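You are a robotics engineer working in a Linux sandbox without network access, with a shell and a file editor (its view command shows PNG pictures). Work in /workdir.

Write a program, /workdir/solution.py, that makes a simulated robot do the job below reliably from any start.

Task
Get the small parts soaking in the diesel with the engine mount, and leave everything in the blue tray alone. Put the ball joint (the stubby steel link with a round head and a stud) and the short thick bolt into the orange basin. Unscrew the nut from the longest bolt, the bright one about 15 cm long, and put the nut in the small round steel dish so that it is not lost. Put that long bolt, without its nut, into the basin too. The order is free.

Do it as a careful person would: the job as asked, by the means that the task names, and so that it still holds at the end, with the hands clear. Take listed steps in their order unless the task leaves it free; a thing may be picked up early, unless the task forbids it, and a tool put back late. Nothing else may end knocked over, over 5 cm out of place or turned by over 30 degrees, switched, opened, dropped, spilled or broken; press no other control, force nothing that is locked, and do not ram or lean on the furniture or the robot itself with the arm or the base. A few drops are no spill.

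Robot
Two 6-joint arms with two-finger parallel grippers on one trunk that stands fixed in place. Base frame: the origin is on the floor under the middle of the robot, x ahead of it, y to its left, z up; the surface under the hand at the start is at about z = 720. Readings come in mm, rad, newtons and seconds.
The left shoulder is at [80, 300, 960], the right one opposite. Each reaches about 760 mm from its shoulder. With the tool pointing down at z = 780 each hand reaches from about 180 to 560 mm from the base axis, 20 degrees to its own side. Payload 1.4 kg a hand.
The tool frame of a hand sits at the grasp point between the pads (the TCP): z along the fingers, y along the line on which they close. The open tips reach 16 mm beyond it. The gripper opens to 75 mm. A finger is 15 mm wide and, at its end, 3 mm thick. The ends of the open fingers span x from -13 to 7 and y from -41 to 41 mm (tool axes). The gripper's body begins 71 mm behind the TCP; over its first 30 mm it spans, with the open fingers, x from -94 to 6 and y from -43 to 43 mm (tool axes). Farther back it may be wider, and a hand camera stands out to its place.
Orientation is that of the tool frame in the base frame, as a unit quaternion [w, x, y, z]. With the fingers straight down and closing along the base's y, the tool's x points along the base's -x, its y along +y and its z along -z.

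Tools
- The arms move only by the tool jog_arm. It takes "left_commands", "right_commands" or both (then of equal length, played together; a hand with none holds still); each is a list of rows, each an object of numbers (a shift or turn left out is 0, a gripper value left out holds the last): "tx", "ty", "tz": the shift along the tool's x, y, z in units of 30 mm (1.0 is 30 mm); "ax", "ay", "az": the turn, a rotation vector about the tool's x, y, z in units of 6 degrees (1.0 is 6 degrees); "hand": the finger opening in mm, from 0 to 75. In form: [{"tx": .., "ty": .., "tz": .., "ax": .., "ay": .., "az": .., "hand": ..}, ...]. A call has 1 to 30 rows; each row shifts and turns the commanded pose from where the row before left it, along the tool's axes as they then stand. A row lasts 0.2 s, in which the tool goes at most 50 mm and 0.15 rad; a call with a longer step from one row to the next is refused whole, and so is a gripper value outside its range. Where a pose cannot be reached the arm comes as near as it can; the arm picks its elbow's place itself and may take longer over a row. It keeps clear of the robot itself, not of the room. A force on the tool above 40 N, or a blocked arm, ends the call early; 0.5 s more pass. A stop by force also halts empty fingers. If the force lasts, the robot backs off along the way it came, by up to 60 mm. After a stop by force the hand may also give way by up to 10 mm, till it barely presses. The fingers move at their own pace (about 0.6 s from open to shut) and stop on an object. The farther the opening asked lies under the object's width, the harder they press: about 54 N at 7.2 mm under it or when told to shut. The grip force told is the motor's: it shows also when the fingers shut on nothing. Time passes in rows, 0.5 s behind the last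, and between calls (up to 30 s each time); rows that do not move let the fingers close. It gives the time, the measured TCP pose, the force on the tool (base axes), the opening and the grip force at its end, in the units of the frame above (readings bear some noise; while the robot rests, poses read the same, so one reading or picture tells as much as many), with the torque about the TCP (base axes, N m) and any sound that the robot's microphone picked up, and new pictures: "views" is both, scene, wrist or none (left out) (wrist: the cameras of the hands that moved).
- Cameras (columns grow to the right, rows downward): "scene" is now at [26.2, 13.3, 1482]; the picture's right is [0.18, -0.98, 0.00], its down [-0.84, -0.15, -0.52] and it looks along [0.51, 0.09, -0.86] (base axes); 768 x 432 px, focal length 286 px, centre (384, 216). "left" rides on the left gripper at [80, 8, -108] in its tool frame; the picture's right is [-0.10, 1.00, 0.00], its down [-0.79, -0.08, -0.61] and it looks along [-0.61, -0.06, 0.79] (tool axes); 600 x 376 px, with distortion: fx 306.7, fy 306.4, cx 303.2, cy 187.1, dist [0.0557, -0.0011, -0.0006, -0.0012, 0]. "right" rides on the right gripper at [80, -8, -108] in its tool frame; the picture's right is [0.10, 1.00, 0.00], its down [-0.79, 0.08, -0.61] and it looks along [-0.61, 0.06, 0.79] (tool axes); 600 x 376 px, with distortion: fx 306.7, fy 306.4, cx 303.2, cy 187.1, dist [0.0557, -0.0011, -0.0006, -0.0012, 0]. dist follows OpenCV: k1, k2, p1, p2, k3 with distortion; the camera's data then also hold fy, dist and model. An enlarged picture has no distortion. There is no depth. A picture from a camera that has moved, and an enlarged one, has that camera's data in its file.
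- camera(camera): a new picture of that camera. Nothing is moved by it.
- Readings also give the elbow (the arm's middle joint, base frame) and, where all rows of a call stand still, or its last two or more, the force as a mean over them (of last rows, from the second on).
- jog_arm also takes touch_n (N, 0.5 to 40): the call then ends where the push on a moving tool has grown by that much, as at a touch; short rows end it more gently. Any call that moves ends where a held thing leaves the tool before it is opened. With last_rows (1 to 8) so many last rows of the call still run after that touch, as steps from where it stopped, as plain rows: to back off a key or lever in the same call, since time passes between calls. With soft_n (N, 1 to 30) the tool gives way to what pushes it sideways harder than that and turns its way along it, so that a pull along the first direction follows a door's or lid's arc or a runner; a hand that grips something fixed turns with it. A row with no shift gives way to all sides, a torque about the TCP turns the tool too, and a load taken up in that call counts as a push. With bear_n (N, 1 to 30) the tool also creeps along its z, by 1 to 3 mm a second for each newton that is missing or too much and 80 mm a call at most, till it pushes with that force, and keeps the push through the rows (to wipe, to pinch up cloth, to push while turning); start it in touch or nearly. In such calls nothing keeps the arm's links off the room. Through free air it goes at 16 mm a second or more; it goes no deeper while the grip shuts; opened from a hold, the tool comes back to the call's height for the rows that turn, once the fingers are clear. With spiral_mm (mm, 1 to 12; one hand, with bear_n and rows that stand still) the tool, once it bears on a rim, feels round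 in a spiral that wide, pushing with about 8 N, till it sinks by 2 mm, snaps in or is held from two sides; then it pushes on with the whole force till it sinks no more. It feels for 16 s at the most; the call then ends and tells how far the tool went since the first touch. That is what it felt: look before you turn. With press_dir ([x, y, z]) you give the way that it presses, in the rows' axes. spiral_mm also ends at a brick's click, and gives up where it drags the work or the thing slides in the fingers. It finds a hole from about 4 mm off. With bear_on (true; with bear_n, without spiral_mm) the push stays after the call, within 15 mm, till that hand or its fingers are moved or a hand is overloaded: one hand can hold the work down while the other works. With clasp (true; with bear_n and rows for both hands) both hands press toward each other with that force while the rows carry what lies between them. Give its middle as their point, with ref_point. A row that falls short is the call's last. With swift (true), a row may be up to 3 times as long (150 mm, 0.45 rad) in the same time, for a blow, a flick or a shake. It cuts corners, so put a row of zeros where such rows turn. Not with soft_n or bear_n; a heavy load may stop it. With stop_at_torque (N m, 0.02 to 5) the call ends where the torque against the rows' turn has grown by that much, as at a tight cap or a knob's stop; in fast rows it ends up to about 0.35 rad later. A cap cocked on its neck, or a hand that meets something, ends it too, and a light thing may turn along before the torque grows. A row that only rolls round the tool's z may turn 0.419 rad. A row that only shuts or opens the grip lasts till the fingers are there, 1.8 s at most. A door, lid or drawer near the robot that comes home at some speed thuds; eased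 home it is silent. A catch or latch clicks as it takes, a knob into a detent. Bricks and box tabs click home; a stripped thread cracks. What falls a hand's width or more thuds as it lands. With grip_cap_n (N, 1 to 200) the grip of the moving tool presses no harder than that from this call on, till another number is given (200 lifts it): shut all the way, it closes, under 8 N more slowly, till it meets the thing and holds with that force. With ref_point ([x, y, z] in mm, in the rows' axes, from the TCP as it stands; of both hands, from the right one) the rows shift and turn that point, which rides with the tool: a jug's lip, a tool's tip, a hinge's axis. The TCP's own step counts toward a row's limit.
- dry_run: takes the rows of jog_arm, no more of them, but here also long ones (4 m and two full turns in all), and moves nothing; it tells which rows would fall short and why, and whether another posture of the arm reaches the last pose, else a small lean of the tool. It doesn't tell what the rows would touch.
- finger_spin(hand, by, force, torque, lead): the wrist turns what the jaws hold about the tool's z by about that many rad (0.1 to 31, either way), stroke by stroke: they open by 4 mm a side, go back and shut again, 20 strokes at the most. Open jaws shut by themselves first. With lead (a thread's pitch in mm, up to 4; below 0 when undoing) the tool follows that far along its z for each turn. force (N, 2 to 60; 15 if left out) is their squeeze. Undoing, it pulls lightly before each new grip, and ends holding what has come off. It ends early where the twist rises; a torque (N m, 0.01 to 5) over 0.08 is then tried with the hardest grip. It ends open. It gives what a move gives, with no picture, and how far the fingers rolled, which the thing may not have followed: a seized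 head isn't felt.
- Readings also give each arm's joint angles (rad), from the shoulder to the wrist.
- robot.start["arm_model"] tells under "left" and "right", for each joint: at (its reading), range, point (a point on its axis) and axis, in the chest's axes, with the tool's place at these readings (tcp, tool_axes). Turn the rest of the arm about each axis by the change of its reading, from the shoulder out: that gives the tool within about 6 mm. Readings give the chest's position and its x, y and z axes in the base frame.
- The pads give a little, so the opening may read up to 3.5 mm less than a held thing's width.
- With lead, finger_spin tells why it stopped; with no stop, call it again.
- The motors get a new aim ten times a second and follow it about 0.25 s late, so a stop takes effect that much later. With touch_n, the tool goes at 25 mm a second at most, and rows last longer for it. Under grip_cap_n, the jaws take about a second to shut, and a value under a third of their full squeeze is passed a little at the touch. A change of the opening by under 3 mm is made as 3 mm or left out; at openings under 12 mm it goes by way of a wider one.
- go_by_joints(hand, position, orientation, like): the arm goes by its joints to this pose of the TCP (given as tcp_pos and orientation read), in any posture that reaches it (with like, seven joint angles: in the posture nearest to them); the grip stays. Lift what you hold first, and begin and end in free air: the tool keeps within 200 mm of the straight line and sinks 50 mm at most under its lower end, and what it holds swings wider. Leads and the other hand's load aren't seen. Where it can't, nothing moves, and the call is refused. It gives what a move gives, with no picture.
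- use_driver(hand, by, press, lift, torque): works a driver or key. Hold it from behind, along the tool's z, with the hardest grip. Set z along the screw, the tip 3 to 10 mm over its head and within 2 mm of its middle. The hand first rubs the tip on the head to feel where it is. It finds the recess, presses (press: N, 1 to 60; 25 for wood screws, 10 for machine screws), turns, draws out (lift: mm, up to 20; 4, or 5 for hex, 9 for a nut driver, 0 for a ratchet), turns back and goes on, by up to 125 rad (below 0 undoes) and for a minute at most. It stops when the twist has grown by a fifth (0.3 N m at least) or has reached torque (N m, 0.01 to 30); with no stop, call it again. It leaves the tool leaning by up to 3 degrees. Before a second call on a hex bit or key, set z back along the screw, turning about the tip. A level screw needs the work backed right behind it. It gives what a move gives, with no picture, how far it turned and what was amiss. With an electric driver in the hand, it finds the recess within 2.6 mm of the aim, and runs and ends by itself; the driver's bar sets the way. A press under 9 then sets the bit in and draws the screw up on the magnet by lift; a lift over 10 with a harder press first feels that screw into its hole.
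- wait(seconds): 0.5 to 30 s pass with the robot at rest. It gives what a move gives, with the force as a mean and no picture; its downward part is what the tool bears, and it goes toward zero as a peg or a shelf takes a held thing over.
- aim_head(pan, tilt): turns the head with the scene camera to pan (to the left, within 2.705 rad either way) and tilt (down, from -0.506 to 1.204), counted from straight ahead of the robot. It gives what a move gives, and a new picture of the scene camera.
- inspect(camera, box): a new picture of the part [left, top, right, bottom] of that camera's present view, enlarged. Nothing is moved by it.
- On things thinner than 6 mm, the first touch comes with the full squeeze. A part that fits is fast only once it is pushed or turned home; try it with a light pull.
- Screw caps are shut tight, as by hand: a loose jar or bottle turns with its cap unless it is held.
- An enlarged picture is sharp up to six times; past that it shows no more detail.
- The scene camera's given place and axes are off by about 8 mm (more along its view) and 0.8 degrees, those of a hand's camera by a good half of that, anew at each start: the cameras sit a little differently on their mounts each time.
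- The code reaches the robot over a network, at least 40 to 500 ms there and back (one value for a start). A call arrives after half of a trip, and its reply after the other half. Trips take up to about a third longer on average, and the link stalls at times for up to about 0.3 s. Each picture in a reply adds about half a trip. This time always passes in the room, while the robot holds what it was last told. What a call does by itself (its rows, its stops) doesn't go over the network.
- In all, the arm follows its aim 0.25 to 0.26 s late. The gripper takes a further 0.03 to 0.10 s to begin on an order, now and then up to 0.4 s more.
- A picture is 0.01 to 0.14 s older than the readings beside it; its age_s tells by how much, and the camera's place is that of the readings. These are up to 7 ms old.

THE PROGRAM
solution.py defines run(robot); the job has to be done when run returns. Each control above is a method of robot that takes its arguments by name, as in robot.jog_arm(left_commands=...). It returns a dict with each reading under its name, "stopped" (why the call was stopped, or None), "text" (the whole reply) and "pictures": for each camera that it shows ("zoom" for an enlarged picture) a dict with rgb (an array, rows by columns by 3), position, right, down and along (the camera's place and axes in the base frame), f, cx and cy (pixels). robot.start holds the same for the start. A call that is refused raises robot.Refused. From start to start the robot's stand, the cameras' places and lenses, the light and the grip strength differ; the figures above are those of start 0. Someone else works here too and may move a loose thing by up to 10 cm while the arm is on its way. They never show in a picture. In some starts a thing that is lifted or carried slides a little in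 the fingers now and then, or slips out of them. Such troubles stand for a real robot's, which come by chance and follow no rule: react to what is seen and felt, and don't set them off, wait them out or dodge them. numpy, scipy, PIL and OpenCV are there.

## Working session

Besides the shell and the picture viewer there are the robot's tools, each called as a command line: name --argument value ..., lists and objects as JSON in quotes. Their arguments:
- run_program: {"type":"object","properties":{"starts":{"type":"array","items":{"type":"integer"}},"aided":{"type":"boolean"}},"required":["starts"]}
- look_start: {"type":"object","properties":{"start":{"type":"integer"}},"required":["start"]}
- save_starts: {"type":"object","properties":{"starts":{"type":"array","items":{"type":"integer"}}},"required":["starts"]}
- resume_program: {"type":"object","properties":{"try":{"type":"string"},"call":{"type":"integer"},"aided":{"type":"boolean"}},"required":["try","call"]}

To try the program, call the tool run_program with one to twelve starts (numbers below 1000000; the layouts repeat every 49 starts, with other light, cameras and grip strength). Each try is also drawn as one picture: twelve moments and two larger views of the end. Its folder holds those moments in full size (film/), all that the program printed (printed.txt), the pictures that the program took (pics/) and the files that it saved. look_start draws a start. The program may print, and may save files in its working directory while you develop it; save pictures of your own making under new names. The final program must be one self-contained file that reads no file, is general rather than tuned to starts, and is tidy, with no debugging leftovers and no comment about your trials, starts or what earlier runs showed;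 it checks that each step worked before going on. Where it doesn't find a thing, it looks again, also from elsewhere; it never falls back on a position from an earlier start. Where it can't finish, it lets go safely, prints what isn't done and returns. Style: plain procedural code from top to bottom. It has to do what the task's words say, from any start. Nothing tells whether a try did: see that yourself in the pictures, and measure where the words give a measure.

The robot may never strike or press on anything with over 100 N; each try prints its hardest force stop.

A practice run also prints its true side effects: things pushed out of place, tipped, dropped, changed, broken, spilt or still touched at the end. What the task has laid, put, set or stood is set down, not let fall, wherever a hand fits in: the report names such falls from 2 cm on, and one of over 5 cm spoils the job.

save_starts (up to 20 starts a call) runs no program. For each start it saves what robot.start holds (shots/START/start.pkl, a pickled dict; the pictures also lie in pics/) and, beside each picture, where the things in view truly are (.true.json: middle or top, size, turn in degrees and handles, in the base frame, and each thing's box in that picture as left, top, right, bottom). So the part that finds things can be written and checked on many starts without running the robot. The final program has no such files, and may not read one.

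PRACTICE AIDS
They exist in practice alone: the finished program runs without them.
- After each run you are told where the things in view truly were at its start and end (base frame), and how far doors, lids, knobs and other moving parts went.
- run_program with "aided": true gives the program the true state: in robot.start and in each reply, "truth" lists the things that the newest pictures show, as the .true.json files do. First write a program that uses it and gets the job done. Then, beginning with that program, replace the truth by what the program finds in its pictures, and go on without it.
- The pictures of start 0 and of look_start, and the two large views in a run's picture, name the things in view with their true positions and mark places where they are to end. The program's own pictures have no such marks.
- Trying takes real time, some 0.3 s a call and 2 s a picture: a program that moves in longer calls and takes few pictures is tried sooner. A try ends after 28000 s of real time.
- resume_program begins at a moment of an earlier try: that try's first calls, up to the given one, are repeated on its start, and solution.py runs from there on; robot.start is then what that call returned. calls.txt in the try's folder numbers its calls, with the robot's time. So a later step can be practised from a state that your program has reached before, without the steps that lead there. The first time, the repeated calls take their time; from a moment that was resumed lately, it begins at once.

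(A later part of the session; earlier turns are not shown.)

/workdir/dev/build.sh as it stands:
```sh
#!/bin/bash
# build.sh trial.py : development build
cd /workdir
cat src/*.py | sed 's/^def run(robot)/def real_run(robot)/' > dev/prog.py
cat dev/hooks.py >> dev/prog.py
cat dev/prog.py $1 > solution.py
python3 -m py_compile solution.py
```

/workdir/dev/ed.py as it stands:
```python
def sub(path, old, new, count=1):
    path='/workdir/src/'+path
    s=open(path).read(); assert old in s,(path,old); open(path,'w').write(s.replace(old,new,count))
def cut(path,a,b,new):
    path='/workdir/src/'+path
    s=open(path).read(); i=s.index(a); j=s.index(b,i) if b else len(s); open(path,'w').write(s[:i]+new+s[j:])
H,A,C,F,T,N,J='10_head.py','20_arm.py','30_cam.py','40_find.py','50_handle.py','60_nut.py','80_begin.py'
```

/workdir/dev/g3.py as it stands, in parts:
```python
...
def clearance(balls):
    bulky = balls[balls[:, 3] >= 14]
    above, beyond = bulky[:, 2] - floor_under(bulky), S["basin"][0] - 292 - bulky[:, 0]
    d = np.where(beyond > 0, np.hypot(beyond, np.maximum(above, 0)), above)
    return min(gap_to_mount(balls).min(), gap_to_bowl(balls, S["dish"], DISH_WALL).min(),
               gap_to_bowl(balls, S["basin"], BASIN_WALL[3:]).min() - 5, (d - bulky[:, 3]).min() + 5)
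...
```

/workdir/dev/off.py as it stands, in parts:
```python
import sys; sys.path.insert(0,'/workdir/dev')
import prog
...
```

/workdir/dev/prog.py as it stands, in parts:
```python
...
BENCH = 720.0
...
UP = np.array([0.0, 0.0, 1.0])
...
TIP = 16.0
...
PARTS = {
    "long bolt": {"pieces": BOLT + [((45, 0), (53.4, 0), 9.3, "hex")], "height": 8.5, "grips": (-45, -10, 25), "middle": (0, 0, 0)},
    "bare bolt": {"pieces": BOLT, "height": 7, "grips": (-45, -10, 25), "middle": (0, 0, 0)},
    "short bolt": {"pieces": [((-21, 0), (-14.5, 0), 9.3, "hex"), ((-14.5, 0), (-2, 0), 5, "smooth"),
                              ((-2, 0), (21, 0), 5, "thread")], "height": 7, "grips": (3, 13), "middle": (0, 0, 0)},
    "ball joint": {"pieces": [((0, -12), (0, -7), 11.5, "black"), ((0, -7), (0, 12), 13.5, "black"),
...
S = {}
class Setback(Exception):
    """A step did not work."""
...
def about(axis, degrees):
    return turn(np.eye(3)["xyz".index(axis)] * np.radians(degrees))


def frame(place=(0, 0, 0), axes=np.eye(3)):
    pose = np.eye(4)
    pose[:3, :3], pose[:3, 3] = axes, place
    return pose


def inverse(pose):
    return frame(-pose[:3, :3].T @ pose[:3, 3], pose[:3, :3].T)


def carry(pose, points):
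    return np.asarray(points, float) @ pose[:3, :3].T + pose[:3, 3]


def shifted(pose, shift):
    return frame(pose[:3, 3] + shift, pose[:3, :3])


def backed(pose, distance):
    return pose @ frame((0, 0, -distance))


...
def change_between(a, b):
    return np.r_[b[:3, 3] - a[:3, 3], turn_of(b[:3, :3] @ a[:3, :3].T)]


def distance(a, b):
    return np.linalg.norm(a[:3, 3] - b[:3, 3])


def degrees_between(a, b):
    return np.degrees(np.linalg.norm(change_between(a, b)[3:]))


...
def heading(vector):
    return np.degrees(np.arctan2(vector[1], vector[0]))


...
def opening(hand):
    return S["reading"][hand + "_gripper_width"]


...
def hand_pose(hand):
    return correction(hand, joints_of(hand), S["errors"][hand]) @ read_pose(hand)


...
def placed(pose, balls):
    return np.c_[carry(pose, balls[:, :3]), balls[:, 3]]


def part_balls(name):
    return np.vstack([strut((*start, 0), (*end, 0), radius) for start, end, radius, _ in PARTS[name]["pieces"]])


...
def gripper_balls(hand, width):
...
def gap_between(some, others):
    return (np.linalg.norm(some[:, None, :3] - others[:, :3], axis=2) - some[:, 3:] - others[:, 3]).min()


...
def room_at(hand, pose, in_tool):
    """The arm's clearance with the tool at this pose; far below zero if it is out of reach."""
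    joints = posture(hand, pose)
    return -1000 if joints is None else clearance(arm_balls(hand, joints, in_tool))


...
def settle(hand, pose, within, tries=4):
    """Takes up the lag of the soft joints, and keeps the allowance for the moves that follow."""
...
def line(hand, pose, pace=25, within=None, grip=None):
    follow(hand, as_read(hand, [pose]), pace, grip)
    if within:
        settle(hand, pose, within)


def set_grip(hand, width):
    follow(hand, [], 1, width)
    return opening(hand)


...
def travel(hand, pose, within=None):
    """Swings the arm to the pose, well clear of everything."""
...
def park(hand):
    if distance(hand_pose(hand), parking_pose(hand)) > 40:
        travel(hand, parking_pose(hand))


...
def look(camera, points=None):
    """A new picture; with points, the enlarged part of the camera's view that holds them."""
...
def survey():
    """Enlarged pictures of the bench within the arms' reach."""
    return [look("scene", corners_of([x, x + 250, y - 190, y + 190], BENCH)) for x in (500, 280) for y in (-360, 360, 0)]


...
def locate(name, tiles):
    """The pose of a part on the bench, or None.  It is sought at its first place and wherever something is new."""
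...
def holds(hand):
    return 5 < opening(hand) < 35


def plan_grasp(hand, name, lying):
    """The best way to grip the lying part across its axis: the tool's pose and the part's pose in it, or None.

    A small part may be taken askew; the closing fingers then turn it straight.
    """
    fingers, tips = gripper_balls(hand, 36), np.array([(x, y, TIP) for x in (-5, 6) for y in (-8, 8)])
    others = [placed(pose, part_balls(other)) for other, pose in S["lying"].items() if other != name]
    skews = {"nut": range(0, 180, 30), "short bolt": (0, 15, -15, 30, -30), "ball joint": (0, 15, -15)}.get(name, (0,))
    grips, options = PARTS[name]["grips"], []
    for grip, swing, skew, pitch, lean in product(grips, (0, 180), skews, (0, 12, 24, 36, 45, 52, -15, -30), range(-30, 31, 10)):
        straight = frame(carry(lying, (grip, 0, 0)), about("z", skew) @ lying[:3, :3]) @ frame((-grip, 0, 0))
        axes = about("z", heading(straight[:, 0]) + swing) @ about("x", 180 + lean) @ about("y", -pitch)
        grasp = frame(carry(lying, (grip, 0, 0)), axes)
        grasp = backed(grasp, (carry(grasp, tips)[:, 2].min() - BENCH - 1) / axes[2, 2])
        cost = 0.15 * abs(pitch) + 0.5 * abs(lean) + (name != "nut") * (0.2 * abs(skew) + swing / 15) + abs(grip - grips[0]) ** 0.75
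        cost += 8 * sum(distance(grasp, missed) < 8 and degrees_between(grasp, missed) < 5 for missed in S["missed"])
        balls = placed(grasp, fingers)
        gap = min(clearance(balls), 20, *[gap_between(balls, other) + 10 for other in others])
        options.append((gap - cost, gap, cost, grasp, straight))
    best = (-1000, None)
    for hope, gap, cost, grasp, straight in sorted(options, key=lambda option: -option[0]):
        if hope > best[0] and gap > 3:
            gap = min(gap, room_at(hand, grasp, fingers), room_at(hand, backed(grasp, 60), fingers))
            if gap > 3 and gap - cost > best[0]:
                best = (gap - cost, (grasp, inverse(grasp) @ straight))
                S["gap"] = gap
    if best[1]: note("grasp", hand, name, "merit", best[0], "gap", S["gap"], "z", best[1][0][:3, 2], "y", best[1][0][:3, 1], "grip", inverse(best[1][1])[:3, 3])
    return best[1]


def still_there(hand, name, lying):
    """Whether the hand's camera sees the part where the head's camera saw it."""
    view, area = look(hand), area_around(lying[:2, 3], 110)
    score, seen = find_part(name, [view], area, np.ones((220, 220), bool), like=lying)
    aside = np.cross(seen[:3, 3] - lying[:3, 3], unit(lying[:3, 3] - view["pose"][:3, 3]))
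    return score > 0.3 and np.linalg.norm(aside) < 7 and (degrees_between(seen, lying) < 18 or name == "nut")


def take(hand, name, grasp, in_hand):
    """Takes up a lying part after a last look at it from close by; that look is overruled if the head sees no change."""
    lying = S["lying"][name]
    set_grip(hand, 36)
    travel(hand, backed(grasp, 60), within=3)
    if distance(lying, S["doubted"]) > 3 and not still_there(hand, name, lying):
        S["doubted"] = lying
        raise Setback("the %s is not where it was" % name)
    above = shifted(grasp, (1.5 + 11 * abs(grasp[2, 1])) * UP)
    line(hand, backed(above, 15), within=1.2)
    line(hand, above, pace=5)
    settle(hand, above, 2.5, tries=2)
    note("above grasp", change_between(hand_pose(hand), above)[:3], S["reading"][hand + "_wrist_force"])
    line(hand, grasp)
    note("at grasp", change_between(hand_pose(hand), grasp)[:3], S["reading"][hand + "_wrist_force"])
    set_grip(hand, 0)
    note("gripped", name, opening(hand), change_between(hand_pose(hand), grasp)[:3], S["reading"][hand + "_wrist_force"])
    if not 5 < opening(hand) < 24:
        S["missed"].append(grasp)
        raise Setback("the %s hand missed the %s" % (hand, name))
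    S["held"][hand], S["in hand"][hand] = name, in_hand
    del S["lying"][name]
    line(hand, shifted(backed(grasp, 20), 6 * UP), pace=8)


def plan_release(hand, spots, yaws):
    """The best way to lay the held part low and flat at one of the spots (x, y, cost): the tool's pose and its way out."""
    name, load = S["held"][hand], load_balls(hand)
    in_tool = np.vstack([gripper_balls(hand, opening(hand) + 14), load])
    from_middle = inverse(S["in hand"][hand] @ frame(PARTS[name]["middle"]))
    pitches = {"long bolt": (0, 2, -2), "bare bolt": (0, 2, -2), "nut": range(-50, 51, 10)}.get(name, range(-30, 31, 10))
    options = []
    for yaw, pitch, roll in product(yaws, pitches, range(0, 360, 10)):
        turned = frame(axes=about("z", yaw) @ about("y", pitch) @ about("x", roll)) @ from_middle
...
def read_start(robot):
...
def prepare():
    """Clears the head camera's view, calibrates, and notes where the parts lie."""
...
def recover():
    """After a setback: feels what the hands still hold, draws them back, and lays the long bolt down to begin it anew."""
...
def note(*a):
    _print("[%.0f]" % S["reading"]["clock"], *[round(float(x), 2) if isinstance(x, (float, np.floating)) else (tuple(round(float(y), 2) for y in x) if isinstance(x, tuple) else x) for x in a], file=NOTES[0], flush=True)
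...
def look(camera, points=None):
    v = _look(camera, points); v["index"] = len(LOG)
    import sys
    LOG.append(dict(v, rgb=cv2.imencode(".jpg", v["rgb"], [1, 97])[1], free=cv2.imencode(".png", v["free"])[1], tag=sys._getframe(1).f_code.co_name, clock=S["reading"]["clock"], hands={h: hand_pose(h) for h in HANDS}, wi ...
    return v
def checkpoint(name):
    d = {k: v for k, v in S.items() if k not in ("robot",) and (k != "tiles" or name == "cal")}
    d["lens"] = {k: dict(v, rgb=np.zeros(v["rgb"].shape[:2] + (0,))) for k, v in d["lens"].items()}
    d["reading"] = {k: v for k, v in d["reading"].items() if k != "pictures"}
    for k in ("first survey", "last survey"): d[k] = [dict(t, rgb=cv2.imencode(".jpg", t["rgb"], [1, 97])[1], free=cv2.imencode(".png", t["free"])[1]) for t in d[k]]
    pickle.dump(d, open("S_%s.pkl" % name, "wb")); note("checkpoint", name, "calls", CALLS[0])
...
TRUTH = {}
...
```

```bash
cd /workdir; cp -r src /tmp/src_v1; cat > /tmp/e3.py <<'EOF'
import sys; sys.path.insert(0, "/workdir/dev")
from ed import *
cut(T, "def plan_grasp(", "def still_there(", '''def open_for(name, grasp):
    """The opening for a grasp: the less, the more one finger stands higher than the other."""
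    return 36 - (K["narrow"] if "bolt" in name else 10) * abs(grasp[2, 1])


def plan_grasp(hand, name, lying):
    """The best way to grip the lying part across its axis: the tool's pose and the part's pose in it, or None.

    A small part may be taken askew; the closing fingers then turn it straight.
    """
    tips = np.array([(x, y, TIP) for x in (-5, 6) for y in (-8, 8)])
    others = [placed(pose, part_balls(other)) for other, pose in S["lying"].items() if other != name]
    skews = {"nut": range(0, 180, 30), "short bolt": (0, 15, -15, 30, -30), "ball joint": (0, 15, -15)}.get(name, (0,))
    grips, options = PARTS[name]["grips"], []
    for grip, swing, skew, pitch, lean in product(grips, (0, 180), skews, (0, 12, 24, 36, 44, 50, -15, -30), range(-30, 31, 10)):
        straight = frame(carry(lying, (grip, 0, 0)), about("z", skew) @ lying[:3, :3]) @ frame((-grip, 0, 0))
        upright = about("z", heading(straight[:, 0]) + swing) @ about("x", 180 + lean)
        grasp = backed(frame(carry(lying, (grip, 0, 0)), upright @ about("y", -pitch)), 11)
        grasp = shifted(grasp, upright[:, 2] * (BENCH + 1 - carry(grasp, tips)[:, 2].min()) / upright[2, 2])
        cost = 0.15 * abs(pitch) + 0.5 * abs(lean) + abs(grip - grips[0]) ** 0.75
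        cost += (name != "nut") * (abs(skew) * (0.2 + abs(lean * skew) / 3000) + swing / 15)
        cost += 8 * sum(distance(grasp, missed) < 8 and degrees_between(grasp, missed) < 5 for missed in S["missed"])
        fingers = gripper_balls(hand, open_for(name, grasp))
        balls = placed(grasp, fingers)
        gap = min(clearance(balls), 16, *[gap_between(balls, other) + 10 for other in others])
        options.append((gap - cost, gap, cost, grasp, straight, fingers))
    best = (-1000, None)
    for hope, gap, cost, grasp, straight, fingers in sorted(options, key=lambda option: -option[0]):
        if hope > best[0] and gap > 3:
            gap = min(gap, room_at(hand, grasp, fingers), room_at(hand, backed(grasp, 50), fingers))
            if gap > 3 and gap - cost > best[0]:
                best = (gap - cost, (grasp, inverse(grasp) @ straight))
                S["gap"] = gap
    if best[1]: note("grasp", hand, name, "merit", best[0], "gap", S["gap"], "z", best[1][0][:3, 2], "y", best[1][0][:3, 1], "grip", inverse(best[1][1])[:3, 3])
    return best[1]


''')
cut(T, "def take(", "def plan_release(", '''def take(hand, name, grasp, in_hand):
    """Takes up a lying part after a last look at it from close by; that look is overruled if the head sees no change.

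    Where the hand leans, its lower finger is set beside the part and kept on the bench while it closes.
    """
    lying, lean, width = S["lying"][name], grasp[2, 1], open_for(name, grasp)
    set_grip(hand, width)
    travel(hand, backed(grasp, 50), within=3)
    if distance(lying, S["doubted"]) > 3 and not still_there(hand, name, lying):
        S["doubted"] = lying
        raise Setback("the %s is not where it was" % name)
    beside = shifted(grasp, K["bias"] * lean * grasp[:3, 1] * [1, 1, 0])
    above = shifted(beside, (1.5 + (width / 2 - 7) * abs(lean)) * UP)
    line(hand, backed(above, 15), within=1.2)
    line(hand, above, pace=5)
    settle(hand, above, 2.5, tries=2)
    note("above grasp", change_between(hand_pose(hand), above)[:3], S["reading"][hand + "_wrist_force"])
    line(hand, shifted(beside, -K["press"] * abs(lean) * UP))
    note("at grasp", change_between(hand_pose(hand), grasp)[:3], S["reading"][hand + "_wrist_force"])
    if K["stage"] and abs(lean) > 0.1: set_grip(hand, 16); note("staged", opening(hand), change_between(hand_pose(hand), grasp)[:3])
    set_grip(hand, 0)
    note("gripped", name, opening(hand), change_between(hand_pose(hand), grasp)[:3], S["reading"][hand + "_wrist_force"])
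    if not 5 < opening(hand) < 24:
        S["missed"].append(grasp)
        raise Setback("the %s hand missed the %s" % (hand, name))
    S["held"][hand], S["in hand"][hand] = name, in_hand
    del S["lying"][name]
    line(hand, shifted(backed(grasp, 20), 6 * UP), pace=8)


''')
EOF
python3 /tmp/e3.py
cat > dev/t31.py <<'EOF'
K = dict(narrow=24, bias=4, press=10, stage=0)
VARIANTS = [dict(narrow=24, bias=4, press=10, stage=0), dict(narrow=24, bias=0, press=10, stage=0), dict(narrow=24, bias=4, press=18, stage=0), dict(narrow=24, bias=4, press=10, stage=1)]
def forced(name, lying, skew, pitch, lean, grip=3):
    tips = np.array([(x, y, TIP) for x in (-5, 6) for y in (-8, 8)])
    swing = 0 if lying[0, 0] < 0 else 180
    straight = frame(carry(lying, (grip, 0, 0)), about("z", skew) @ lying[:3, :3]) @ frame((-grip, 0, 0))
    upright = about("z", heading(straight[:, 0]) + swing) @ about("x", 180 + lean)
    grasp = backed(frame(carry(lying, (grip, 0, 0)), upright @ about("y", -pitch)), 11)
    grasp = shifted(grasp, upright[:, 2] * (BENCH + 1 - carry(grasp, tips)[:, 2].min()) / upright[2, 2])
    return grasp, inverse(grasp) @ straight
def trial(robot):
    read_start(robot)
    prepare()
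    checkpoint("prep")
    name, rng = "short bolt", np.random.default_rng(int(abs(S["errors"]["right"][4]) * 1e6))
    first = int(rng.integers(4))
    for k in range(9):
        K.update(VARIANTS[(k + first) % 4]); note("=== trial", k, K)
        try:
            park("right")
            lying = locate(name, survey())
            if lying is None: note("RESULT lost"); break
            S["lying"][name] = S["doubted"] = lying
            R = np.linalg.norm(lying[:2, 3] - S["basin"])
            plan = plan_grasp("right", name, lying)
            if plan is None or (abs(plan[0][2, 1]) < 0.3 and R > 235):
                for sk, p, l in (10, 44, 30), (10, 44, -30), (10, 36, 30), (10, 36, -30), (10, 24, 30), (10, 24, -30):
                    f = forced(name, lying, sk, p, l)
                    if f[0][1, 2] > 0 and f[0][2, 1] > 0 and min(room_at("right", g, gripper_balls("right", 24)) for g in (f[0], backed(f[0], 50))) > 3:
                        plan = f; note("forced", sk, p, l); break
            if plan is None: note("RESULT no plan", R); break
            grasp, in_hand = plan
            info = ("R", round(R), "lean", round(np.degrees(np.arcsin(grasp[2, 1]))), "pitch", round(np.degrees(np.arcsin(-grasp[2, 0] / np.hypot(grasp[2, 0], grasp[2, 2])))), "skew", round(degrees_between(grasp @ in_hand, lying)), "V", (k + first) % 4)
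            try:
                take("right", name, grasp, in_hand)
                line("right", backed(grasp, 50)); look("right")
                if not holds("right"): raise Setback("gone")
                note("RESULT ok", *info, "w", opening("right"), "in hand", carry(inverse(hand_pose("right")), TRUTH["thick short bolt"]), "planned", in_hand[:3, 3])
            except Setback as s:
                note("RESULT FAIL", *info, s); recover(); continue
            for depth in np.r_[rng.uniform(85, 100), 90, 80, 70, 60, 50, 0]:
                a = np.radians(rng.uniform(15, 60))
                goal = frame((*(S["basin"] + [-251, -170] + depth * np.array([np.cos(a), np.sin(a)])), 728.5), about("z", heading((grasp @ in_hand)[:, 0]))) @ inverse(in_hand)
                goal = shifted(frame(goal[:3, 3], grasp[:3, :3]), (grasp[2, 3] + 2 - goal[2, 3]) * UP)
                if min(room_at("right", g, gripper_balls("right", 20)) for g in (goal, backed(goal, 50))) > 3: break
            else: goal = grasp
            line("right", backed(goal, 50)); line("right", backed(goal, 10), within=2); line("right", goal, pace=5)
            set_grip("right", 22); S["held"]["right"] = None
            line("right", shifted(backed(goal, 50), 8 * UP), pace=10)
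        except Setback as s:
            note("setback", s)
            try: recover()
            except Setback: break
EOF
dev/build.sh dev/t31.py
```

```text
(no output)
```

run_program --starts '[176,177,178,179,180,181]' --aided true

```text
start 176: the program ran to its end; ended at 526 s after 250 calls; force stops 2, the hardest at 40 N; side effects: none; picture: runs/031_start176/film.png
truly, at the start (base frame, mm): ball joint middle [456.0, -303.0, 730.0], turned -90.0 degrees; wash basin middle [640.0, -50.0, 789.0], turned -90.0 degrees; thick short bolt middle [389.0, -220.0, 727.0], turned -90.0 degrees; longest bolt middle [427.0, 220.0, 728.0], turned -90.0 degrees; ball stud middle [479.0, -334.0, 732.0], turned to -0.0 degrees (shut 0.0, open 22.0); bolt nut middle [378.0, 220.0, 728.0], turned -90.0 degrees; wash rag middle [599.0, -141.0, 733.0], its own corners [[570.0, -169.0, 750.0], [632.0, -170.0, 740.0], [629.0, -111.0, 724.0], [568.0, -110.0, 729.0]], 96% lying open; steel parts dish middle [670.0, 270.0, 741.0], turned -90.0 degrees; emery paper middle [578.0, -23.0, 734.0], its own corners [[570.0, -52.0, 724.0], [609.0, -20.0, 724.0], [583.0, 7.0, 724.0], [545.0, -26.0, 730.0]], 83% lying open; engine mount middle [687.0, -47.0, 793.0], turned 120.0 degrees; stud nut middle [680.0, -10.0, 832.0], turned 120.0 degrees; mount bracket middle [650.0, 646.0, 745.0], turned -90.0 degrees
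truly, at the end (base frame, mm): ball joint middle [456.0, -303.0, 730.0], turned -90.0 degrees; wash basin middle [640.0, -50.0, 789.0], turned -90.0 degrees; thick short bolt middle [391.0, -222.0, 727.0], turned -31.0 degrees; longest bolt middle [427.0, 220.0, 728.0], turned -90.0 degrees; ball stud middle [479.0, -334.0, 732.0], turned to -0.0 degrees (shut 0.0, open 22.0); wash rag middle [599.0, -141.0, 733.0], its own corners [[570.0, -169.0, 750.0], [632.0, -170.0, 740.0], [629.0, -111.0, 724.0], [568.0, -110.0, 729.0]], 96% lying open; emery paper middle [578.0, -23.0, 734.0], its own corners [[570.0, -52.0, 724.0], [609.0, -20.0, 724.0], [583.0, 7.0, 724.0], [545.0, -26.0, 730.0]], 83% lying open; engine mount middle [687.0, -47.0, 793.0], turned 120.0 degrees; bolt nut middle [378.0, 220.0, 728.0], turned -90.0 degrees; mount bracket middle [650.0, 646.0, 745.0], turned -90.0 degrees
truly, parts that move: ball stud turns from 0 (shut) to 22 (open) degrees: -0 at the start, -0 to -0 on the way, -0 at the end
the short bolt has slipped from the right hand
the short bolt has slipped from the right hand
the short bolt has slipped from the right hand
the short bolt has slipped from the right hand
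real 921 cpu 90 MB 282

start 177: the program ran to its end; ended at 488 s after 243 calls; force stops 5, the hardest at 40 N; side effects: none; picture: runs/031_start177/film.png
truly, at the start (base frame, mm): ball joint middle [456.0, -253.0, 730.0], turned -90.0 degrees; wash basin middle [640.0, 0.0, 789.0], turned -90.0 degrees; thick short bolt middle [389.0, -170.0, 727.0], turned -90.0 degrees; longest bolt middle [427.0, 270.0, 728.0], turned -90.0 degrees; bolt nut middle [378.0, 270.0, 728.0], turned -90.0 degrees; ball stud middle [479.0, -284.0, 732.0], turned to -0.0 degrees (shut 0.0, open 22.0); steel parts dish middle [670.0, 320.0, 741.0], turned -90.0 degrees; wash rag middle [599.0, -91.0, 733.0], its own corners [[570.0, -119.0, 750.0], [632.0, -120.0, 740.0], [629.0, -61.0, 724.0], [568.0, -60.0, 729.0]], 96% lying open; emery paper middle [578.0, 27.0, 734.0], its own corners [[570.0, -2.0, 724.0], [609.0, 30.0, 724.0], [583.0, 57.0, 724.0], [545.0, 24.0, 730.0]], 83% lying open; engine mount middle [687.0, 3.0, 793.0], turned 120.0 degrees
truly, at the end (base frame, mm): ball joint middle [456.0, -253.0, 730.0], turned -90.0 degrees; wash basin middle [646.0, 6.0, 789.0], turned -92.0 degrees; thick short bolt middle [463.0, -120.0, 727.0], turned -119.0 degrees; longest bolt middle [427.0, 270.0, 728.0], turned -90.0 degrees; ball stud middle [479.0, -284.0, 732.0], turned to -0.0 degrees (shut 0.0, open 22.0); wash rag middle [602.0, -83.0, 733.0], its own corners [[573.0, -111.0, 750.0], [634.0, -114.0, 740.0], [633.0, -54.0, 724.0], [572.0, -51.0, 729.0]], 95% lying open; emery paper middle [585.0, 36.0, 734.0], its own corners [[576.0, 7.0, 724.0], [616.0, 37.0, 724.0], [591.0, 65.0, 724.0], [552.0, 34.0, 730.0]], 83% lying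 open; engine mount middle [693.0, 8.0, 793.0], turned 118.0 degrees; mount bracket middle [650.0, 696.0, 745.0], turned -90.0 degrees
truly, parts that move: ball stud turns from 0 (shut) to 22 (open) degrees: -0 at the start, -0 to -0 on the way, -0 at the end
real 964 cpu 126 MB 282

start 178: the program ran to its end; ended at 623 s after 307 calls; force stops 0; side effects: none; picture: runs/031_start178/film.png
truly, at the start (base frame, mm): ball joint middle [406.0, -303.0, 730.0], turned -90.0 degrees; wash basin middle [590.0, -50.0, 789.0], turned -90.0 degrees; thick short bolt middle [339.0, -220.0, 727.0], turned -90.0 degrees; longest bolt middle [377.0, 220.0, 728.0], turned -90.0 degrees; ball stud middle [429.0, -334.0, 732.0], turned to -0.0 degrees (shut 0.0, open 22.0); wash rag middle [549.0, -141.0, 733.0], its own corners [[520.0, -169.0, 750.0], [582.0, -170.0, 740.0], [579.0, -111.0, 724.0], [518.0, -110.0, 729.0]], 96% lying open; steel parts dish middle [620.0, 270.0, 741.0], turned -90.0 degrees; emery paper middle [528.0, -23.0, 734.0], its own corners [[520.0, -52.0, 724.0], [559.0, -20.0, 724.0], [533.0, 7.0, 724.0], [495.0, -26.0, 730.0]], 83% lying open; engine mount middle [637.0, -47.0, 793.0], turned 120.0 degrees; stud nut middle [630.0, -10.0, 832.0], turned 120.0 degrees; mount bracket middle [600.0, 646.0, 745.0], turned -90.0 degrees
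truly, at the end (base frame, mm): ball joint middle [406.0, -303.0, 730.0], turned -90.0 degrees; wash basin middle [590.0, -48.0, 789.0], turned -92.0 degrees; thick short bolt middle [405.0, -204.0, 727.0], turned -82.0 degrees; longest bolt middle [377.0, 220.0, 728.0], turned -90.0 degrees; ball stud middle [429.0, -334.0, 732.0], turned to -0.0 degrees (shut 0.0, open 22.0); wash rag middle [546.0, -137.0, 733.0], its own corners [[517.0, -165.0, 750.0], [578.0, -168.0, 740.0], [577.0, -108.0, 724.0], [516.0, -105.0, 729.0]], 96% lying open; emery paper middle [528.0, -19.0, 734.0], its own corners [[520.0, -48.0, 724.0], [559.0, -17.0, 724.0], [535.0, 10.0, 724.0], [496.0, -21.0, 730.0]], 85% lying open; engine mount middle [637.0, -46.0, 793.0], turned 118.0 degrees; mount bracket middle [600.0, 646.0, 745.0], turned -90.0 degrees
truly, parts that move: ball stud turns from 0 (shut) to 22 (open) degrees: -0 at the start, -0 to -0 on the way, -0 at the end
real 1161 cpu 115 MB 280

start 179: the program ran to its end; ended at 512 s after 282 calls; force stops 0; side effects: none; picture: runs/031_start179/film.png
truly, at the start (base frame, mm): ball joint middle [506.0, -303.0, 730.0], turned -90.0 degrees; wash basin middle [690.0, -50.0, 789.0], turned -90.0 degrees; thick short bolt middle [439.0, -220.0, 727.0], turned -90.0 degrees; longest bolt middle [477.0, 220.0, 728.0], turned -90.0 degrees; bolt nut middle [428.0, 220.0, 728.0], turned -90.0 degrees; ball stud middle [529.0, -334.0, 732.0], turned to -0.0 degrees (shut 0.0, open 22.0); wash rag middle [649.0, -141.0, 733.0], its own corners [[620.0, -169.0, 750.0], [682.0, -170.0, 740.0], [679.0, -111.0, 724.0], [618.0, -110.0, 729.0]], 96% lying open; steel parts dish middle [720.0, 270.0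, 741.0], turned -90.0 degrees; emery paper middle [628.0, -23.0, 734.0], its own corners [[620.0, -52.0, 724.0], [659.0, -20.0, 724.0], [633.0, 7.0, 724.0], [595.0, -26.0, 730.0]], 83% lying open; engine mount middle [737.0, -47.0, 793.0], turned 120.0 degrees
truly, at the end (base frame, mm): ball joint middle [506.0, -303.0, 730.0], turned -90.0 degrees; wash basin middle [695.0, -50.0, 789.0], turned -90.0 degrees; thick short bolt middle [507.0, -70.0, 727.0], turned -153.0 degrees; longest bolt middle [477.0, 220.0, 728.0], turned -90.0 degrees; emery paper middle [632.0, -22.0, 734.0], its own corners [[625.0, -52.0, 724.0], [664.0, -20.0, 724.0], [638.0, 7.0, 724.0], [600.0, -25.0, 730.0]], 87% lying open; wash rag middle [654.0, -141.0, 733.0], its own corners [[625.0, -169.0, 750.0], [686.0, -170.0, 740.0], [684.0, -111.0, 724.0], [622.0, -109.0, 729.0]], 95% lying open; engine mount middle [741.0, -47.0, 793.0], turned 120.0 degrees; ball stud middle [529.0, -334.0, 732.0], turned to -0.0 degrees (shut 0.0, open 22.0); steel parts dish middle [720.0, 270.0, 741.0], turned -90.0 degrees
truly, parts that move: ball stud turns from 0 (shut) to 22 (open) degrees: -0 at the start, -0 to -0 on the way, -0 at the end
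the short bolt has slipped from the right hand
real 951 cpu 102 MB 279

start 180: the program ran to its end; ended at 637 s after 305 calls; force stops 0; side effects: none; picture: runs/031_start180/film.png
truly, at the start (base frame, mm): ball joint middle [456.0, -353.0, 730.0], turned -90.0 degrees; wash basin middle [640.0, -100.0, 789.0], turned -90.0 degrees; thick short bolt middle [389.0, -270.0, 727.0], turned -90.0 degrees; longest bolt middle [427.0, 170.0, 728.0], turned -90.0 degrees; ball stud middle [479.0, -384.0, 732.0], turned to -0.0 degrees (shut 0.0, open 22.0); bolt nut middle [378.0, 170.0, 728.0], turned -90.0 degrees; wash rag middle [599.0, -191.0, 733.0], its own corners [[570.0, -219.0, 750.0], [632.0, -220.0, 740.0], [629.0, -161.0, 724.0], [568.0, -160.0, 729.0]], 96% lying open; steel parts dish middle [670.0, 220.0, 741.0], turned -90.0 degrees; emery paper middle [578.0, -73.0, 734.0], its own corners [[570.0, -102.0, 724.0], [609.0, -70.0, 724.0], [583.0, -43.0, 724.0], [545.0, -76.0, 730.0]], 83% lying open; engine mount middle [687.0, -97.0, 793.0], turned 120.0 degrees; stud nut middle [680.0, -60.0, 832.0], turned 120.0 degrees; mount bracket middle [650.0, 596.0, 745.0], turned -90.0 degrees
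truly, at the end (base frame, mm): ball joint middle [456.0, -353.0, 730.0], turned -90.0 degrees; wash basin middle [644.0, -96.0, 789.0], turned -91.0 degrees; thick short bolt middle [446.0, -215.0, 727.0], turned -50.0 degrees; longest bolt middle [427.0, 170.0, 728.0], turned -90.0 degrees; wash rag middle [601.0, -186.0, 733.0], its own corners [[572.0, -214.0, 750.0], [633.0, -217.0, 740.0], [632.0, -157.0, 724.0], [570.0, -155.0, 729.0]], 96% lying open; emery paper middle [582.0, -68.0, 734.0], its own corners [[574.0, -97.0, 724.0], [613.0, -66.0, 724.0], [588.0, -39.0, 724.0], [550.0, -70.0, 730.0]], 83% lying open; engine mount middle [691.0, -94.0, 793.0], turned 119.0 degrees; bolt nut middle [378.0, 170.0, 728.0], turned -90.0 degrees; mount bracket middle [650.0, 596.0, 745.0], turned -90.0 degrees
truly, parts that move: ball stud turns from 0 (shut) to 22 (open) degrees: -0 at the start, -0 to -0 on the way, -0 at the end
real 1245 cpu 115 MB 282

start 181: the program ran to its end; ended at 477 s after 290 calls; force stops 1, the hardest at 40 N; side effects: none; picture: runs/031_start181/film.png
truly, at the start (base frame, mm): ball joint middle [456.0, -303.0, 730.0], turned -90.0 degrees; wash basin middle [640.0, -50.0, 789.0], turned -90.0 degrees; thick short bolt middle [389.0, -220.0, 727.0], turned -90.0 degrees; longest bolt middle [427.0, 220.0, 728.0], turned -90.0 degrees; ball stud middle [479.0, -334.0, 732.0], turned to -0.0 degrees (shut 0.0, open 22.0); bolt nut middle [378.0, 220.0, 728.0], turned -90.0 degrees; wash rag middle [599.0, -141.0, 733.0], its own corners [[570.0, -169.0, 750.0], [632.0, -170.0, 740.0], [629.0, -111.0, 724.0], [568.0, -110.0, 729.0]], 96% lying open; steel parts dish middle [670.0, 270.0,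 741.0], turned -90.0 degrees; emery paper middle [578.0, -23.0, 734.0], its own corners [[570.0, -52.0, 724.0], [609.0, -20.0, 724.0], [583.0, 7.0, 724.0], [545.0, -26.0, 730.0]], 83% lying open; engine mount middle [687.0, -47.0, 793.0], turned 120.0 degrees; mount bracket middle [650.0, 646.0, 745.0], turned -90.0 degrees
truly, at the end (base frame, mm): ball joint middle [456.0, -303.0, 730.0], turned -90.0 degrees; wash basin middle [640.0, -50.0, 789.0], turned -90.0 degrees; thick short bolt middle [470.0, -180.0, 727.0], turned -136.0 degrees; longest bolt middle [427.0, 220.0, 728.0], turned -90.0 degrees; ball stud middle [479.0, -334.0, 732.0], turned to -0.0 degrees (shut 0.0, open 22.0); wash rag middle [599.0, -141.0, 733.0], its own corners [[570.0, -169.0, 750.0], [632.0, -170.0, 740.0], [629.0, -111.0, 724.0], [568.0, -110.0, 729.0]], 96% lying open; emery paper middle [578.0, -23.0, 734.0], its own corners [[570.0, -52.0, 724.0], [609.0, -20.0, 724.0], [583.0, 6.0, 724.0], [545.0, -26.0, 730.0]], 83% lying open; engine mount middle [687.0, -47.0, 793.0], turned 120.0 degrees; bolt nut middle [378.0, 220.0, 728.0], turned -90.0 degrees; mount bracket middle [650.0, 646.0, 745.0], turned -90.0 degrees
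truly, parts that move: ball stud turns from 0 (shut) to 22 (open) degrees: -0 at the start, -0 to -0 on the way, -0 at the end
real 936 cpu 100 MB 281
```

```bash
cd /workdir; for s in 176 177 178 179 180 181; do echo "== $s"; grep -E "RESULT|forced|STOPPED.*force|wash basin|setback" runs/031_start$s/notes.txt | tail -n +2 | sed 's/the right hand was stopped: stopped in//; s/; the commanded.*//; s/(right hand): //' | grep -v STOPPED | cut -c1-150; done
```

```text
== 176
[112] forced 10 44 -30
[173] RESULT FAIL R 303 lean 30 pitch 44 skew 10 V 3  row 2 the force on the tool passed its limit at 40 N (the readings are from after the stop)
[186] forced 10 44 -30
[209] RESULT FAIL R 303 lean 30 pitch 44 skew 10 V 0  row 2 the force on the tool passed its limit at 40 N (the readings are from after the stop)
[222] forced 10 44 -30
[253] RESULT FAIL R 265 lean 30 pitch 44 skew 10 V 1  row 3 the held thing left the tool
[263] forced 10 44 -30
[295] RESULT ok R 314 lean 30 pitch 44 skew 10 V 2 w 7.6 in hand [ 1.37  0.17 19.77] planned [ 1.63  0.   17.01]
[300] setback  row 3 the held thing left the tool
[308] forced 10 44 -30
[338] RESULT ok R 260 lean 30 pitch 44 skew 10 V 3 w 7.1 in hand [ 1.49 -0.8  20.31] planned [ 1.63  0.   17.01]
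[356] forced 10 44 -30
[381] RESULT FAIL R 304 lean 30 pitch 44 skew 10 V 0  row 3 the held thing left the tool
[417] RESULT ok R 321 lean 0 pitch 12 skew 0 V 1 w 8.0 in hand [-5.93  0.2  13.38] planned [-2.91  0.   11.76]
[432] forced 10 44 -30
[464] RESULT ok R 305 lean 30 pitch 44 skew 10 V 2 w 6.1 in hand [ 0.61 -0.04 22.07] planned [ 1.63  0.   17.01]
[468] setback  row 3 the held thing left the tool
[479] forced 10 44 -30
[516] RESULT ok R 305 lean 30 pitch 44 skew 10 V 3 w 7.6 in hand [ 1.26 -0.32 19.49] planned [ 1.63 -0.   17.01]
== 177
[112] forced 10 44 -30
[172] RESULT ok R 303 lean 30 pitch 44 skew 10 V 3 w 7.7 in hand [ 4.85 -0.85 16.02] planned [ 1.63  0.   17.01]
[214] RESULT FAIL R 228 lean 30 pitch 44 skew 0 V 0 the right hand missed the short bolt
[247] RESULT FAIL R 215 lean 30 pitch 44 skew 0 V 1  row 2 the force on the tool passed its limit at 40 N (the readings are from after the stop)
[285] RESULT ok R 215 lean 30 pitch 44 skew 0 V 2 w 7.9 in hand [ 3.05 -2.63 15.86] planned [ 1.63  0.   17.01]
[325] RESULT FAIL R 209 lean 30 pitch 44 skew 0 V 3  row 1 the force on the tool passed its limit at 40 N (the readings are from after the stop)
[325]    truth wash basin [644.0, 5.0, 789.0] -91.0
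[362] RESULT FAIL R 209 lean 30 pitch 44 skew 0 V 0  row 2 the force on the tool passed its limit at 40 N (the readings are from after the stop)
[362]    truth wash basin [646.0, 6.0, 789.0] -92.0
[401] RESULT ok R 209 lean 30 pitch 44 skew 0 V 1 w 7.4 in hand [ 3.51 -2.34 17.47] planned [ 1.63  0.   17.01]
[448] RESULT FAIL R 214 lean 30 pitch 44 skew 0 V 2  row 2 the force on the tool passed its limit at 40 N (the readings are from after the stop)
[486] RESULT FAIL R 214 lean 30 pitch 44 skew 0 V 3  row 1 the force on the tool passed its limit at 40 N (the readings are from after the stop)
== 178
[132] forced 10 24 -30
[193] RESULT ok R 303 lean 30 pitch 24 skew 10 V 3 w 7.7 in hand [-1.33 -1.77 17.19] planned [-0.83  0.   16.51]
[212] forced 10 44 -30
[241] RESULT ok R 247 lean 30 pitch 44 skew 10 V 0 w 7.4 in hand [ 0.84 -0.79 17.76] planned [ 1.63  0.   17.01]
[292] RESULT ok R 231 lean 0 pitch 50 skew 15 V 1 w 7.7 in hand [-2.21  0.44 13.55] planned [-0.54  0.   14.46]
[347] RESULT ok R 232 lean 0 pitch 50 skew 0 V 2 w 7.7 in hand [-1.15 -0.16 16.74] planned [-0.54  0.   14.46]
[399] RESULT ok R 231 lean 0 pitch 50 skew 0 V 3 w 7.7 in hand [-1.08 -0.49 15.22] planned [-0.54 -0.   14.46]
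[420] forced 10 44 -30
[451] RESULT ok R 237 lean 30 pitch 44 skew 10 V 0 w 7.7 in hand [ 1.89 -1.72 16.77] planned [ 1.63  0.   17.01]
[460]    truth wash basin [590.0, -48.0, 790.0] -92.0
[507] RESULT ok R 232 lean 0 pitch 50 skew 0 V 1 w 7.7 in hand [-1.4  -0.71 15.3 ] planned [-0.54  0.   14.46]
[559] RESULT ok R 234 lean 0 pitch 50 skew 0 V 2 w 7.7 in hand [-1.87 -0.97 13.8 ] planned [-0.54  0.   14.46]
[580] forced 10 44 -30
[614] RESULT ok R 237 lean 30 pitch 44 skew 10 V 3 w 7.7 in hand [ 3.58 -0.78 16.32] planned [ 1.63  0.   17.01]
== 179
[98] forced 10 44 -30
[157] RESULT ok R 305 lean 30 pitch 44 skew 10 V 1 w 5.5 in hand [ 4.1   2.95 17.1 ] planned [ 1.63  0.   17.01]
[160] setback  row 5 the held thing left the tool
[199] RESULT ok R 257 lean -20 pitch 0 skew 0 V 2 w 7.8 in hand [-1.49  0.19 11.8 ] planned [-3.    0.   12.53]
[244] RESULT ok R 261 lean -10 pitch 44 skew 0 V 3 w 7.8 in hand [-2.15  3.23 18.57] planned [-0.02 -0.   15.3 ]
[286] RESULT ok R 250 lean -20 pitch 36 skew 0 V 0 w 7.6 in hand [-1.86  1.44 18.03] planned [-0.02  0.   16.08]
[331] RESULT ok R 240 lean -20 pitch 44 skew 0 V 1 w 7.8 in hand [-1.03  1.79 18.2 ] planned [ 0.82  0.   16.17]
[373] RESULT ok R 229 lean -30 pitch 36 skew 0 V 2 w 7.1 in hand [-3.28  0.25 17.39] planned [ 0.67  0.   17.02]
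[420] RESULT ok R 223 lean -30 pitch 0 skew 15 V 3 w 7.8 in hand [-1.11  0.48 12.43] planned [-3.    0.   13.69]
[463] RESULT FAIL R 208 lean -30 pitch 0 skew 15 V 0 the right hand missed the short bolt
[510] RESULT FAIL R 193 lean -30 pitch -30 skew 0 V 1 the right hand missed the short bolt
[510]    truth wash basin [695.0, -50.0, 789.0] -90.0
== 180
[109] forced 10 44 -30
[177] RESULT ok R 303 lean 30 pitch 44 skew 10 V 1 w 6.9 in hand [ 2.12 -1.11 17.64] planned [ 1.63  0.   17.01]
[238] RESULT ok R 226 lean 0 pitch 50 skew 30 V 2 w 7.6 in hand [-1.6   0.19 15.82] planned [-0.54  0.   14.46]
[299] RESULT ok R 233 lean 0 pitch 50 skew 0 V 3 w 7.6 in hand [-1.54  0.29 15.32] planned [-0.54 -0.   14.46]
[320] forced 10 44 -30
[348] RESULT ok R 238 lean 30 pitch 44 skew 10 V 0 w 6.9 in hand [ 3.31 -0.37 17.5 ] planned [ 1.63  0.   17.01]
[395] RESULT ok R 225 lean 0 pitch 50 skew 30 V 1 w 7.9 in hand [-3.22  0.1  19.74] planned [-0.54  0.   14.46]
[455] RESULT ok R 225 lean 0 pitch 50 skew 0 V 2 w 7.6 in hand [-0.76 -1.27 11.89] planned [-0.54  0.   14.46]
[512] RESULT ok R 232 lean 0 pitch 50 skew 0 V 3 w 7.6 in hand [ 1.02 -0.12 13.89] planned [-0.54  0.   14.46]
[569] RESULT ok R 228 lean 0 pitch 50 skew 0 V 0 w 7.9 in hand [ 0.35 -0.87 15.15] planned [-0.54  0.   14.46]
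[627] RESULT ok R 226 lean 0 pitch 50 skew 0 V 1 w 7.6 in hand [-0.02 -0.42 14.6 ] planned [-0.54 -0.   14.46]
== 181
[90] forced 10 44 -30
[153] RESULT ok R 303 lean 30 pitch 44 skew 10 V 3 w 7.7 in hand [ 2.1   1.05 15.86] planned [ 1.63  0.   17.01]
[194] RESULT ok R 225 lean 30 pitch 36 skew 0 V 0 w 7.3 in hand [ 2.48  1.2  15.79] planned [ 0.67  0.   17.02]
[236] RESULT ok R 221 lean 30 pitch 44 skew 0 V 1 w 6.2 in hand [ 3.79  0.74 16.13] planned [ 1.63 -0.   17.01]
[277] RESULT FAIL R 219 lean 30 pitch 44 skew 0 V 2  row 2 the force on the tool passed its limit at 40 N (the readings are from after the stop)
[315] RESULT ok R 219 lean 30 pitch 44 skew 0 V 3 w 6.2 in hand [ 1.49  0.94 18.3 ] planned [ 1.63  0.   17.01]
[357] RESULT ok R 208 lean 30 pitch 44 skew 0 V 0 w 7.3 in hand [ 1.75  1.02 16.42] planned [ 1.63  0.   17.01]
[399] RESULT ok R 214 lean 30 pitch 0 skew 0 V 1 w 7.7 in hand [-0.79 -0.08 15.47] planned [-3.    0.   13.69]
[435] RESULT ok R 213 lean 30 pitch 0 skew 0 V 2 w 7.9 in hand [-0.37  0.2  13.76] planned [-3.   -0.   13.69]
[470] RESULT ok R 212 lean 30 pitch 0 skew 0 V 3 w 7.9 in hand [-0.4  -0.23 13.77] planned [-3.    0.   13.69]
```

```bash
cd /workdir; grep -vE "basin \[.*\] 0|dish|mount|checkpoint|longest|bolt nut|ball joint" runs/031_start176/notes.txt | sed -n '5,32p' | cut -c1-170; echo; grep -vE "dish|mount|checkpoint|longest|bolt nut|ball joint" runs/031_start177/notes.txt | awk '/trial 2/,/trial 6/' | cut -c1-170 | grep -v "!! the\|RESULT"
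```

```text
[112] === trial 0 {'narrow': 24, 'bias': 4, 'press': 10, 'stage': 1}
[112] grasp right short bolt merit 12.4 gap 16 z [ 0.41 -0.02 -0.91] y [0.06 1.   0.  ] grip [ 7.47  0.   11.06]
[112] forced 10 44 -30
[170] above grasp [1.11 0.47 0.31] [-1.2, -0.8, 2.6]
[172] at grasp [ 1.1  -1.43 -0.98] [-5.3, -4.6, 13.2]
[172] !!    STOPPED jog_arm stopped in row 2 (right hand): the force on the tool passed its limit at 40 N (the readings are from after the stop); the commanded pose is no
[173] RESULT FAIL R 303 lean 30 pitch 44 skew 10 V 3 the right hand was stopped: stopped in row 2 (right hand): the force on the tool passed its limit at 40 N (the readin
[175] === trial 1 {'narrow': 24, 'bias': 4, 'press': 10, 'stage': 0}
[186] grasp right short bolt merit 12.4 gap 16 z [ 0.41 -0.02 -0.91] y [0.06 1.   0.  ] grip [ 7.47  0.   11.06]
[186] forced 10 44 -30
[193]    truth thick short bolt [459.0, -245.0, 727.0] -90.0
[207] above grasp [ 0.59  0.48 -0.66] [-1.3, -0.8, 3.5]
[207] !!    STOPPED jog_arm stopped in row 2 (right hand): the force on the tool passed its limit at 40 N (the readings are from after the stop); the commanded pose is no
[209] RESULT FAIL R 303 lean 30 pitch 44 skew 10 V 0 the right hand was stopped: stopped in row 2 (right hand): the force on the tool passed its limit at 40 N (the readin
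[211] === trial 2 {'narrow': 24, 'bias': 0, 'press': 10, 'stage': 0}
[222] short bolt score 0.79 at [ 460. -245.  727.] yaw 176.67 roll 0 next 0.53
[222] grasp right short bolt merit 6.4 gap 16 z [ 0.68  0.14 -0.72] y [-0.2   0.98  0.  ] grip [10.64  0.    9.68]
[222] forced 10 44 -30
[246] above grasp [0.13 1.   0.48] [-3.1, -0.7, 1.9]
[247] at grasp [-0.05  1.23 -1.19] [-6.7, -3.0, 11.3]
[247]    truth thick short bolt [462.0, -245.0, 727.0] -91.0
[248] gripped short bolt 7.1 [-2.8  -0.09 -0.09] [-2.3, -1.2, 4.2]
[248]    truth thick short bolt [447.0, -251.0, 739.0] -91.0
[250]    truth thick short bolt [422.0, -277.0, 727.0] -54.0
[250] !!    STOPPED jog_arm stopped in row 3 (right hand): the held thing left the tool; the commanded pose is now the measured one
[253] RESULT FAIL R 265 lean 30 pitch 44 skew 10 V 1 the right hand was stopped: stopped in row 3 (right hand): the held thing left the tool; the commanded pose is now th
[254] !! the short bolt has slipped from the right hand
[257] === trial 3 {'narrow': 24, 'bias': 4, 'press': 18, 'stage': 0}

[216] === trial 2 {'narrow': 24, 'bias': 0, 'press': 10, 'stage': 0}
[226] short bolt score 0.68 at [ 455. -110.  727.] yaw 160.0 roll 0 next 0.54
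[226] grasp right short bolt merit -10.61 gap 10.99 z [ 0.78  0.1  -0.62] y [0.3  0.81 0.5 ] grip [10.64  6.68 11.58]
[246] above grasp [1.31 0.48 0.84] [-3.0, -1.8, 3.7]
[246] !!    STOPPED jog_arm stopped in row 2 (right hand): the force on the tool passed its limit at 40 N (the readings are from after the stop); the commanded pose is no
[249] === trial 3 {'narrow': 24, 'bias': 4, 'press': 18, 'stage': 0}
[259] short bolt score 0.68 at [ 455. -110.  727.] yaw 160.0 roll 0 next 0.53
[259] grasp right short bolt merit -10.61 gap 10.99 z [ 0.78  0.1  -0.62] y [0.3  0.81 0.5 ] grip [10.64  6.68 11.58]
[280] above grasp [-0.69 -0.99 -0.58] [-0.7, -0.8, 1.3]
[280] at grasp [-4.09 -4.42 -2.19] [-5.7, -2.5, 10.4]
[280]    truth thick short bolt [460.0, -104.0, 727.0] -113.0
[282] gripped short bolt 7.9 [-6.55 -5.74  0.34] [-4.2, -1.0, 5.8]
[282]    truth thick short bolt [438.0, -115.0, 737.0] -113.0
[284]    truth thick short bolt [413.0, -118.0, 750.0] -113.0
[285]    truth thick short bolt [416.0, -116.0, 751.0] -113.0
[286]    truth thick short bolt [448.0, -112.0, 731.0] -113.0
[287]    truth thick short bolt [452.0, -110.0, 734.0] -113.0
[288]    truth thick short bolt [462.0, -107.0, 730.0] -113.0
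[290]    truth thick short bolt [461.0, -108.0, 727.0] -114.0
[293] === trial 4 {'narrow': 24, 'bias': 4, 'press': 10, 'stage': 1}
[302] short bolt score 0.65 at [ 461. -109.  727.] yaw 156.67 roll 0 next 0.53
[302] grasp right short bolt merit -14.39 gap 7.21 z [ 0.78  0.06 -0.62] y [0.34 0.8  0.5 ] grip [10.64  6.68 11.58]
[323] above grasp [1.48 0.87 0.47] [-2.8, -0.8, 3.7]
[324] at grasp [-1.54 -1.54 -2.34] [-9.8, -2.3, 12.3]
[324] !!    STOPPED jog_arm stopped in row 1 (right hand): the force on the tool passed its limit at 40 N (the readings are from after the stop); the commanded pose is no
[325]    truth wash basin [644.0, 5.0, 789.0] -91.0
[327] === trial 5 {'narrow': 24, 'bias': 4, 'press': 10, 'stage': 0}
[337] short bolt score 0.66 at [ 461. -109.  727.] yaw 156.67 roll 0 next 0.51
[337] grasp right short bolt merit -14.39 gap 7.21 z [ 0.78  0.06 -0.62] y [0.34 0.8  0.5 ] grip [10.64  6.68 11.58]
[361] above grasp [ 1.32 -0.79 -0.37] [-1.8, 0.2, 2.3]
[361] !!    STOPPED jog_arm stopped in row 2 (right hand): the force on the tool passed its limit at 40 N (the readings are from after the stop); the commanded pose is no
[362]    truth wash basin [646.0, 6.0, 789.0] -92.0
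[364] === trial 6 {'narrow': 24, 'bias': 0, 'press': 10, 'stage': 0}
```

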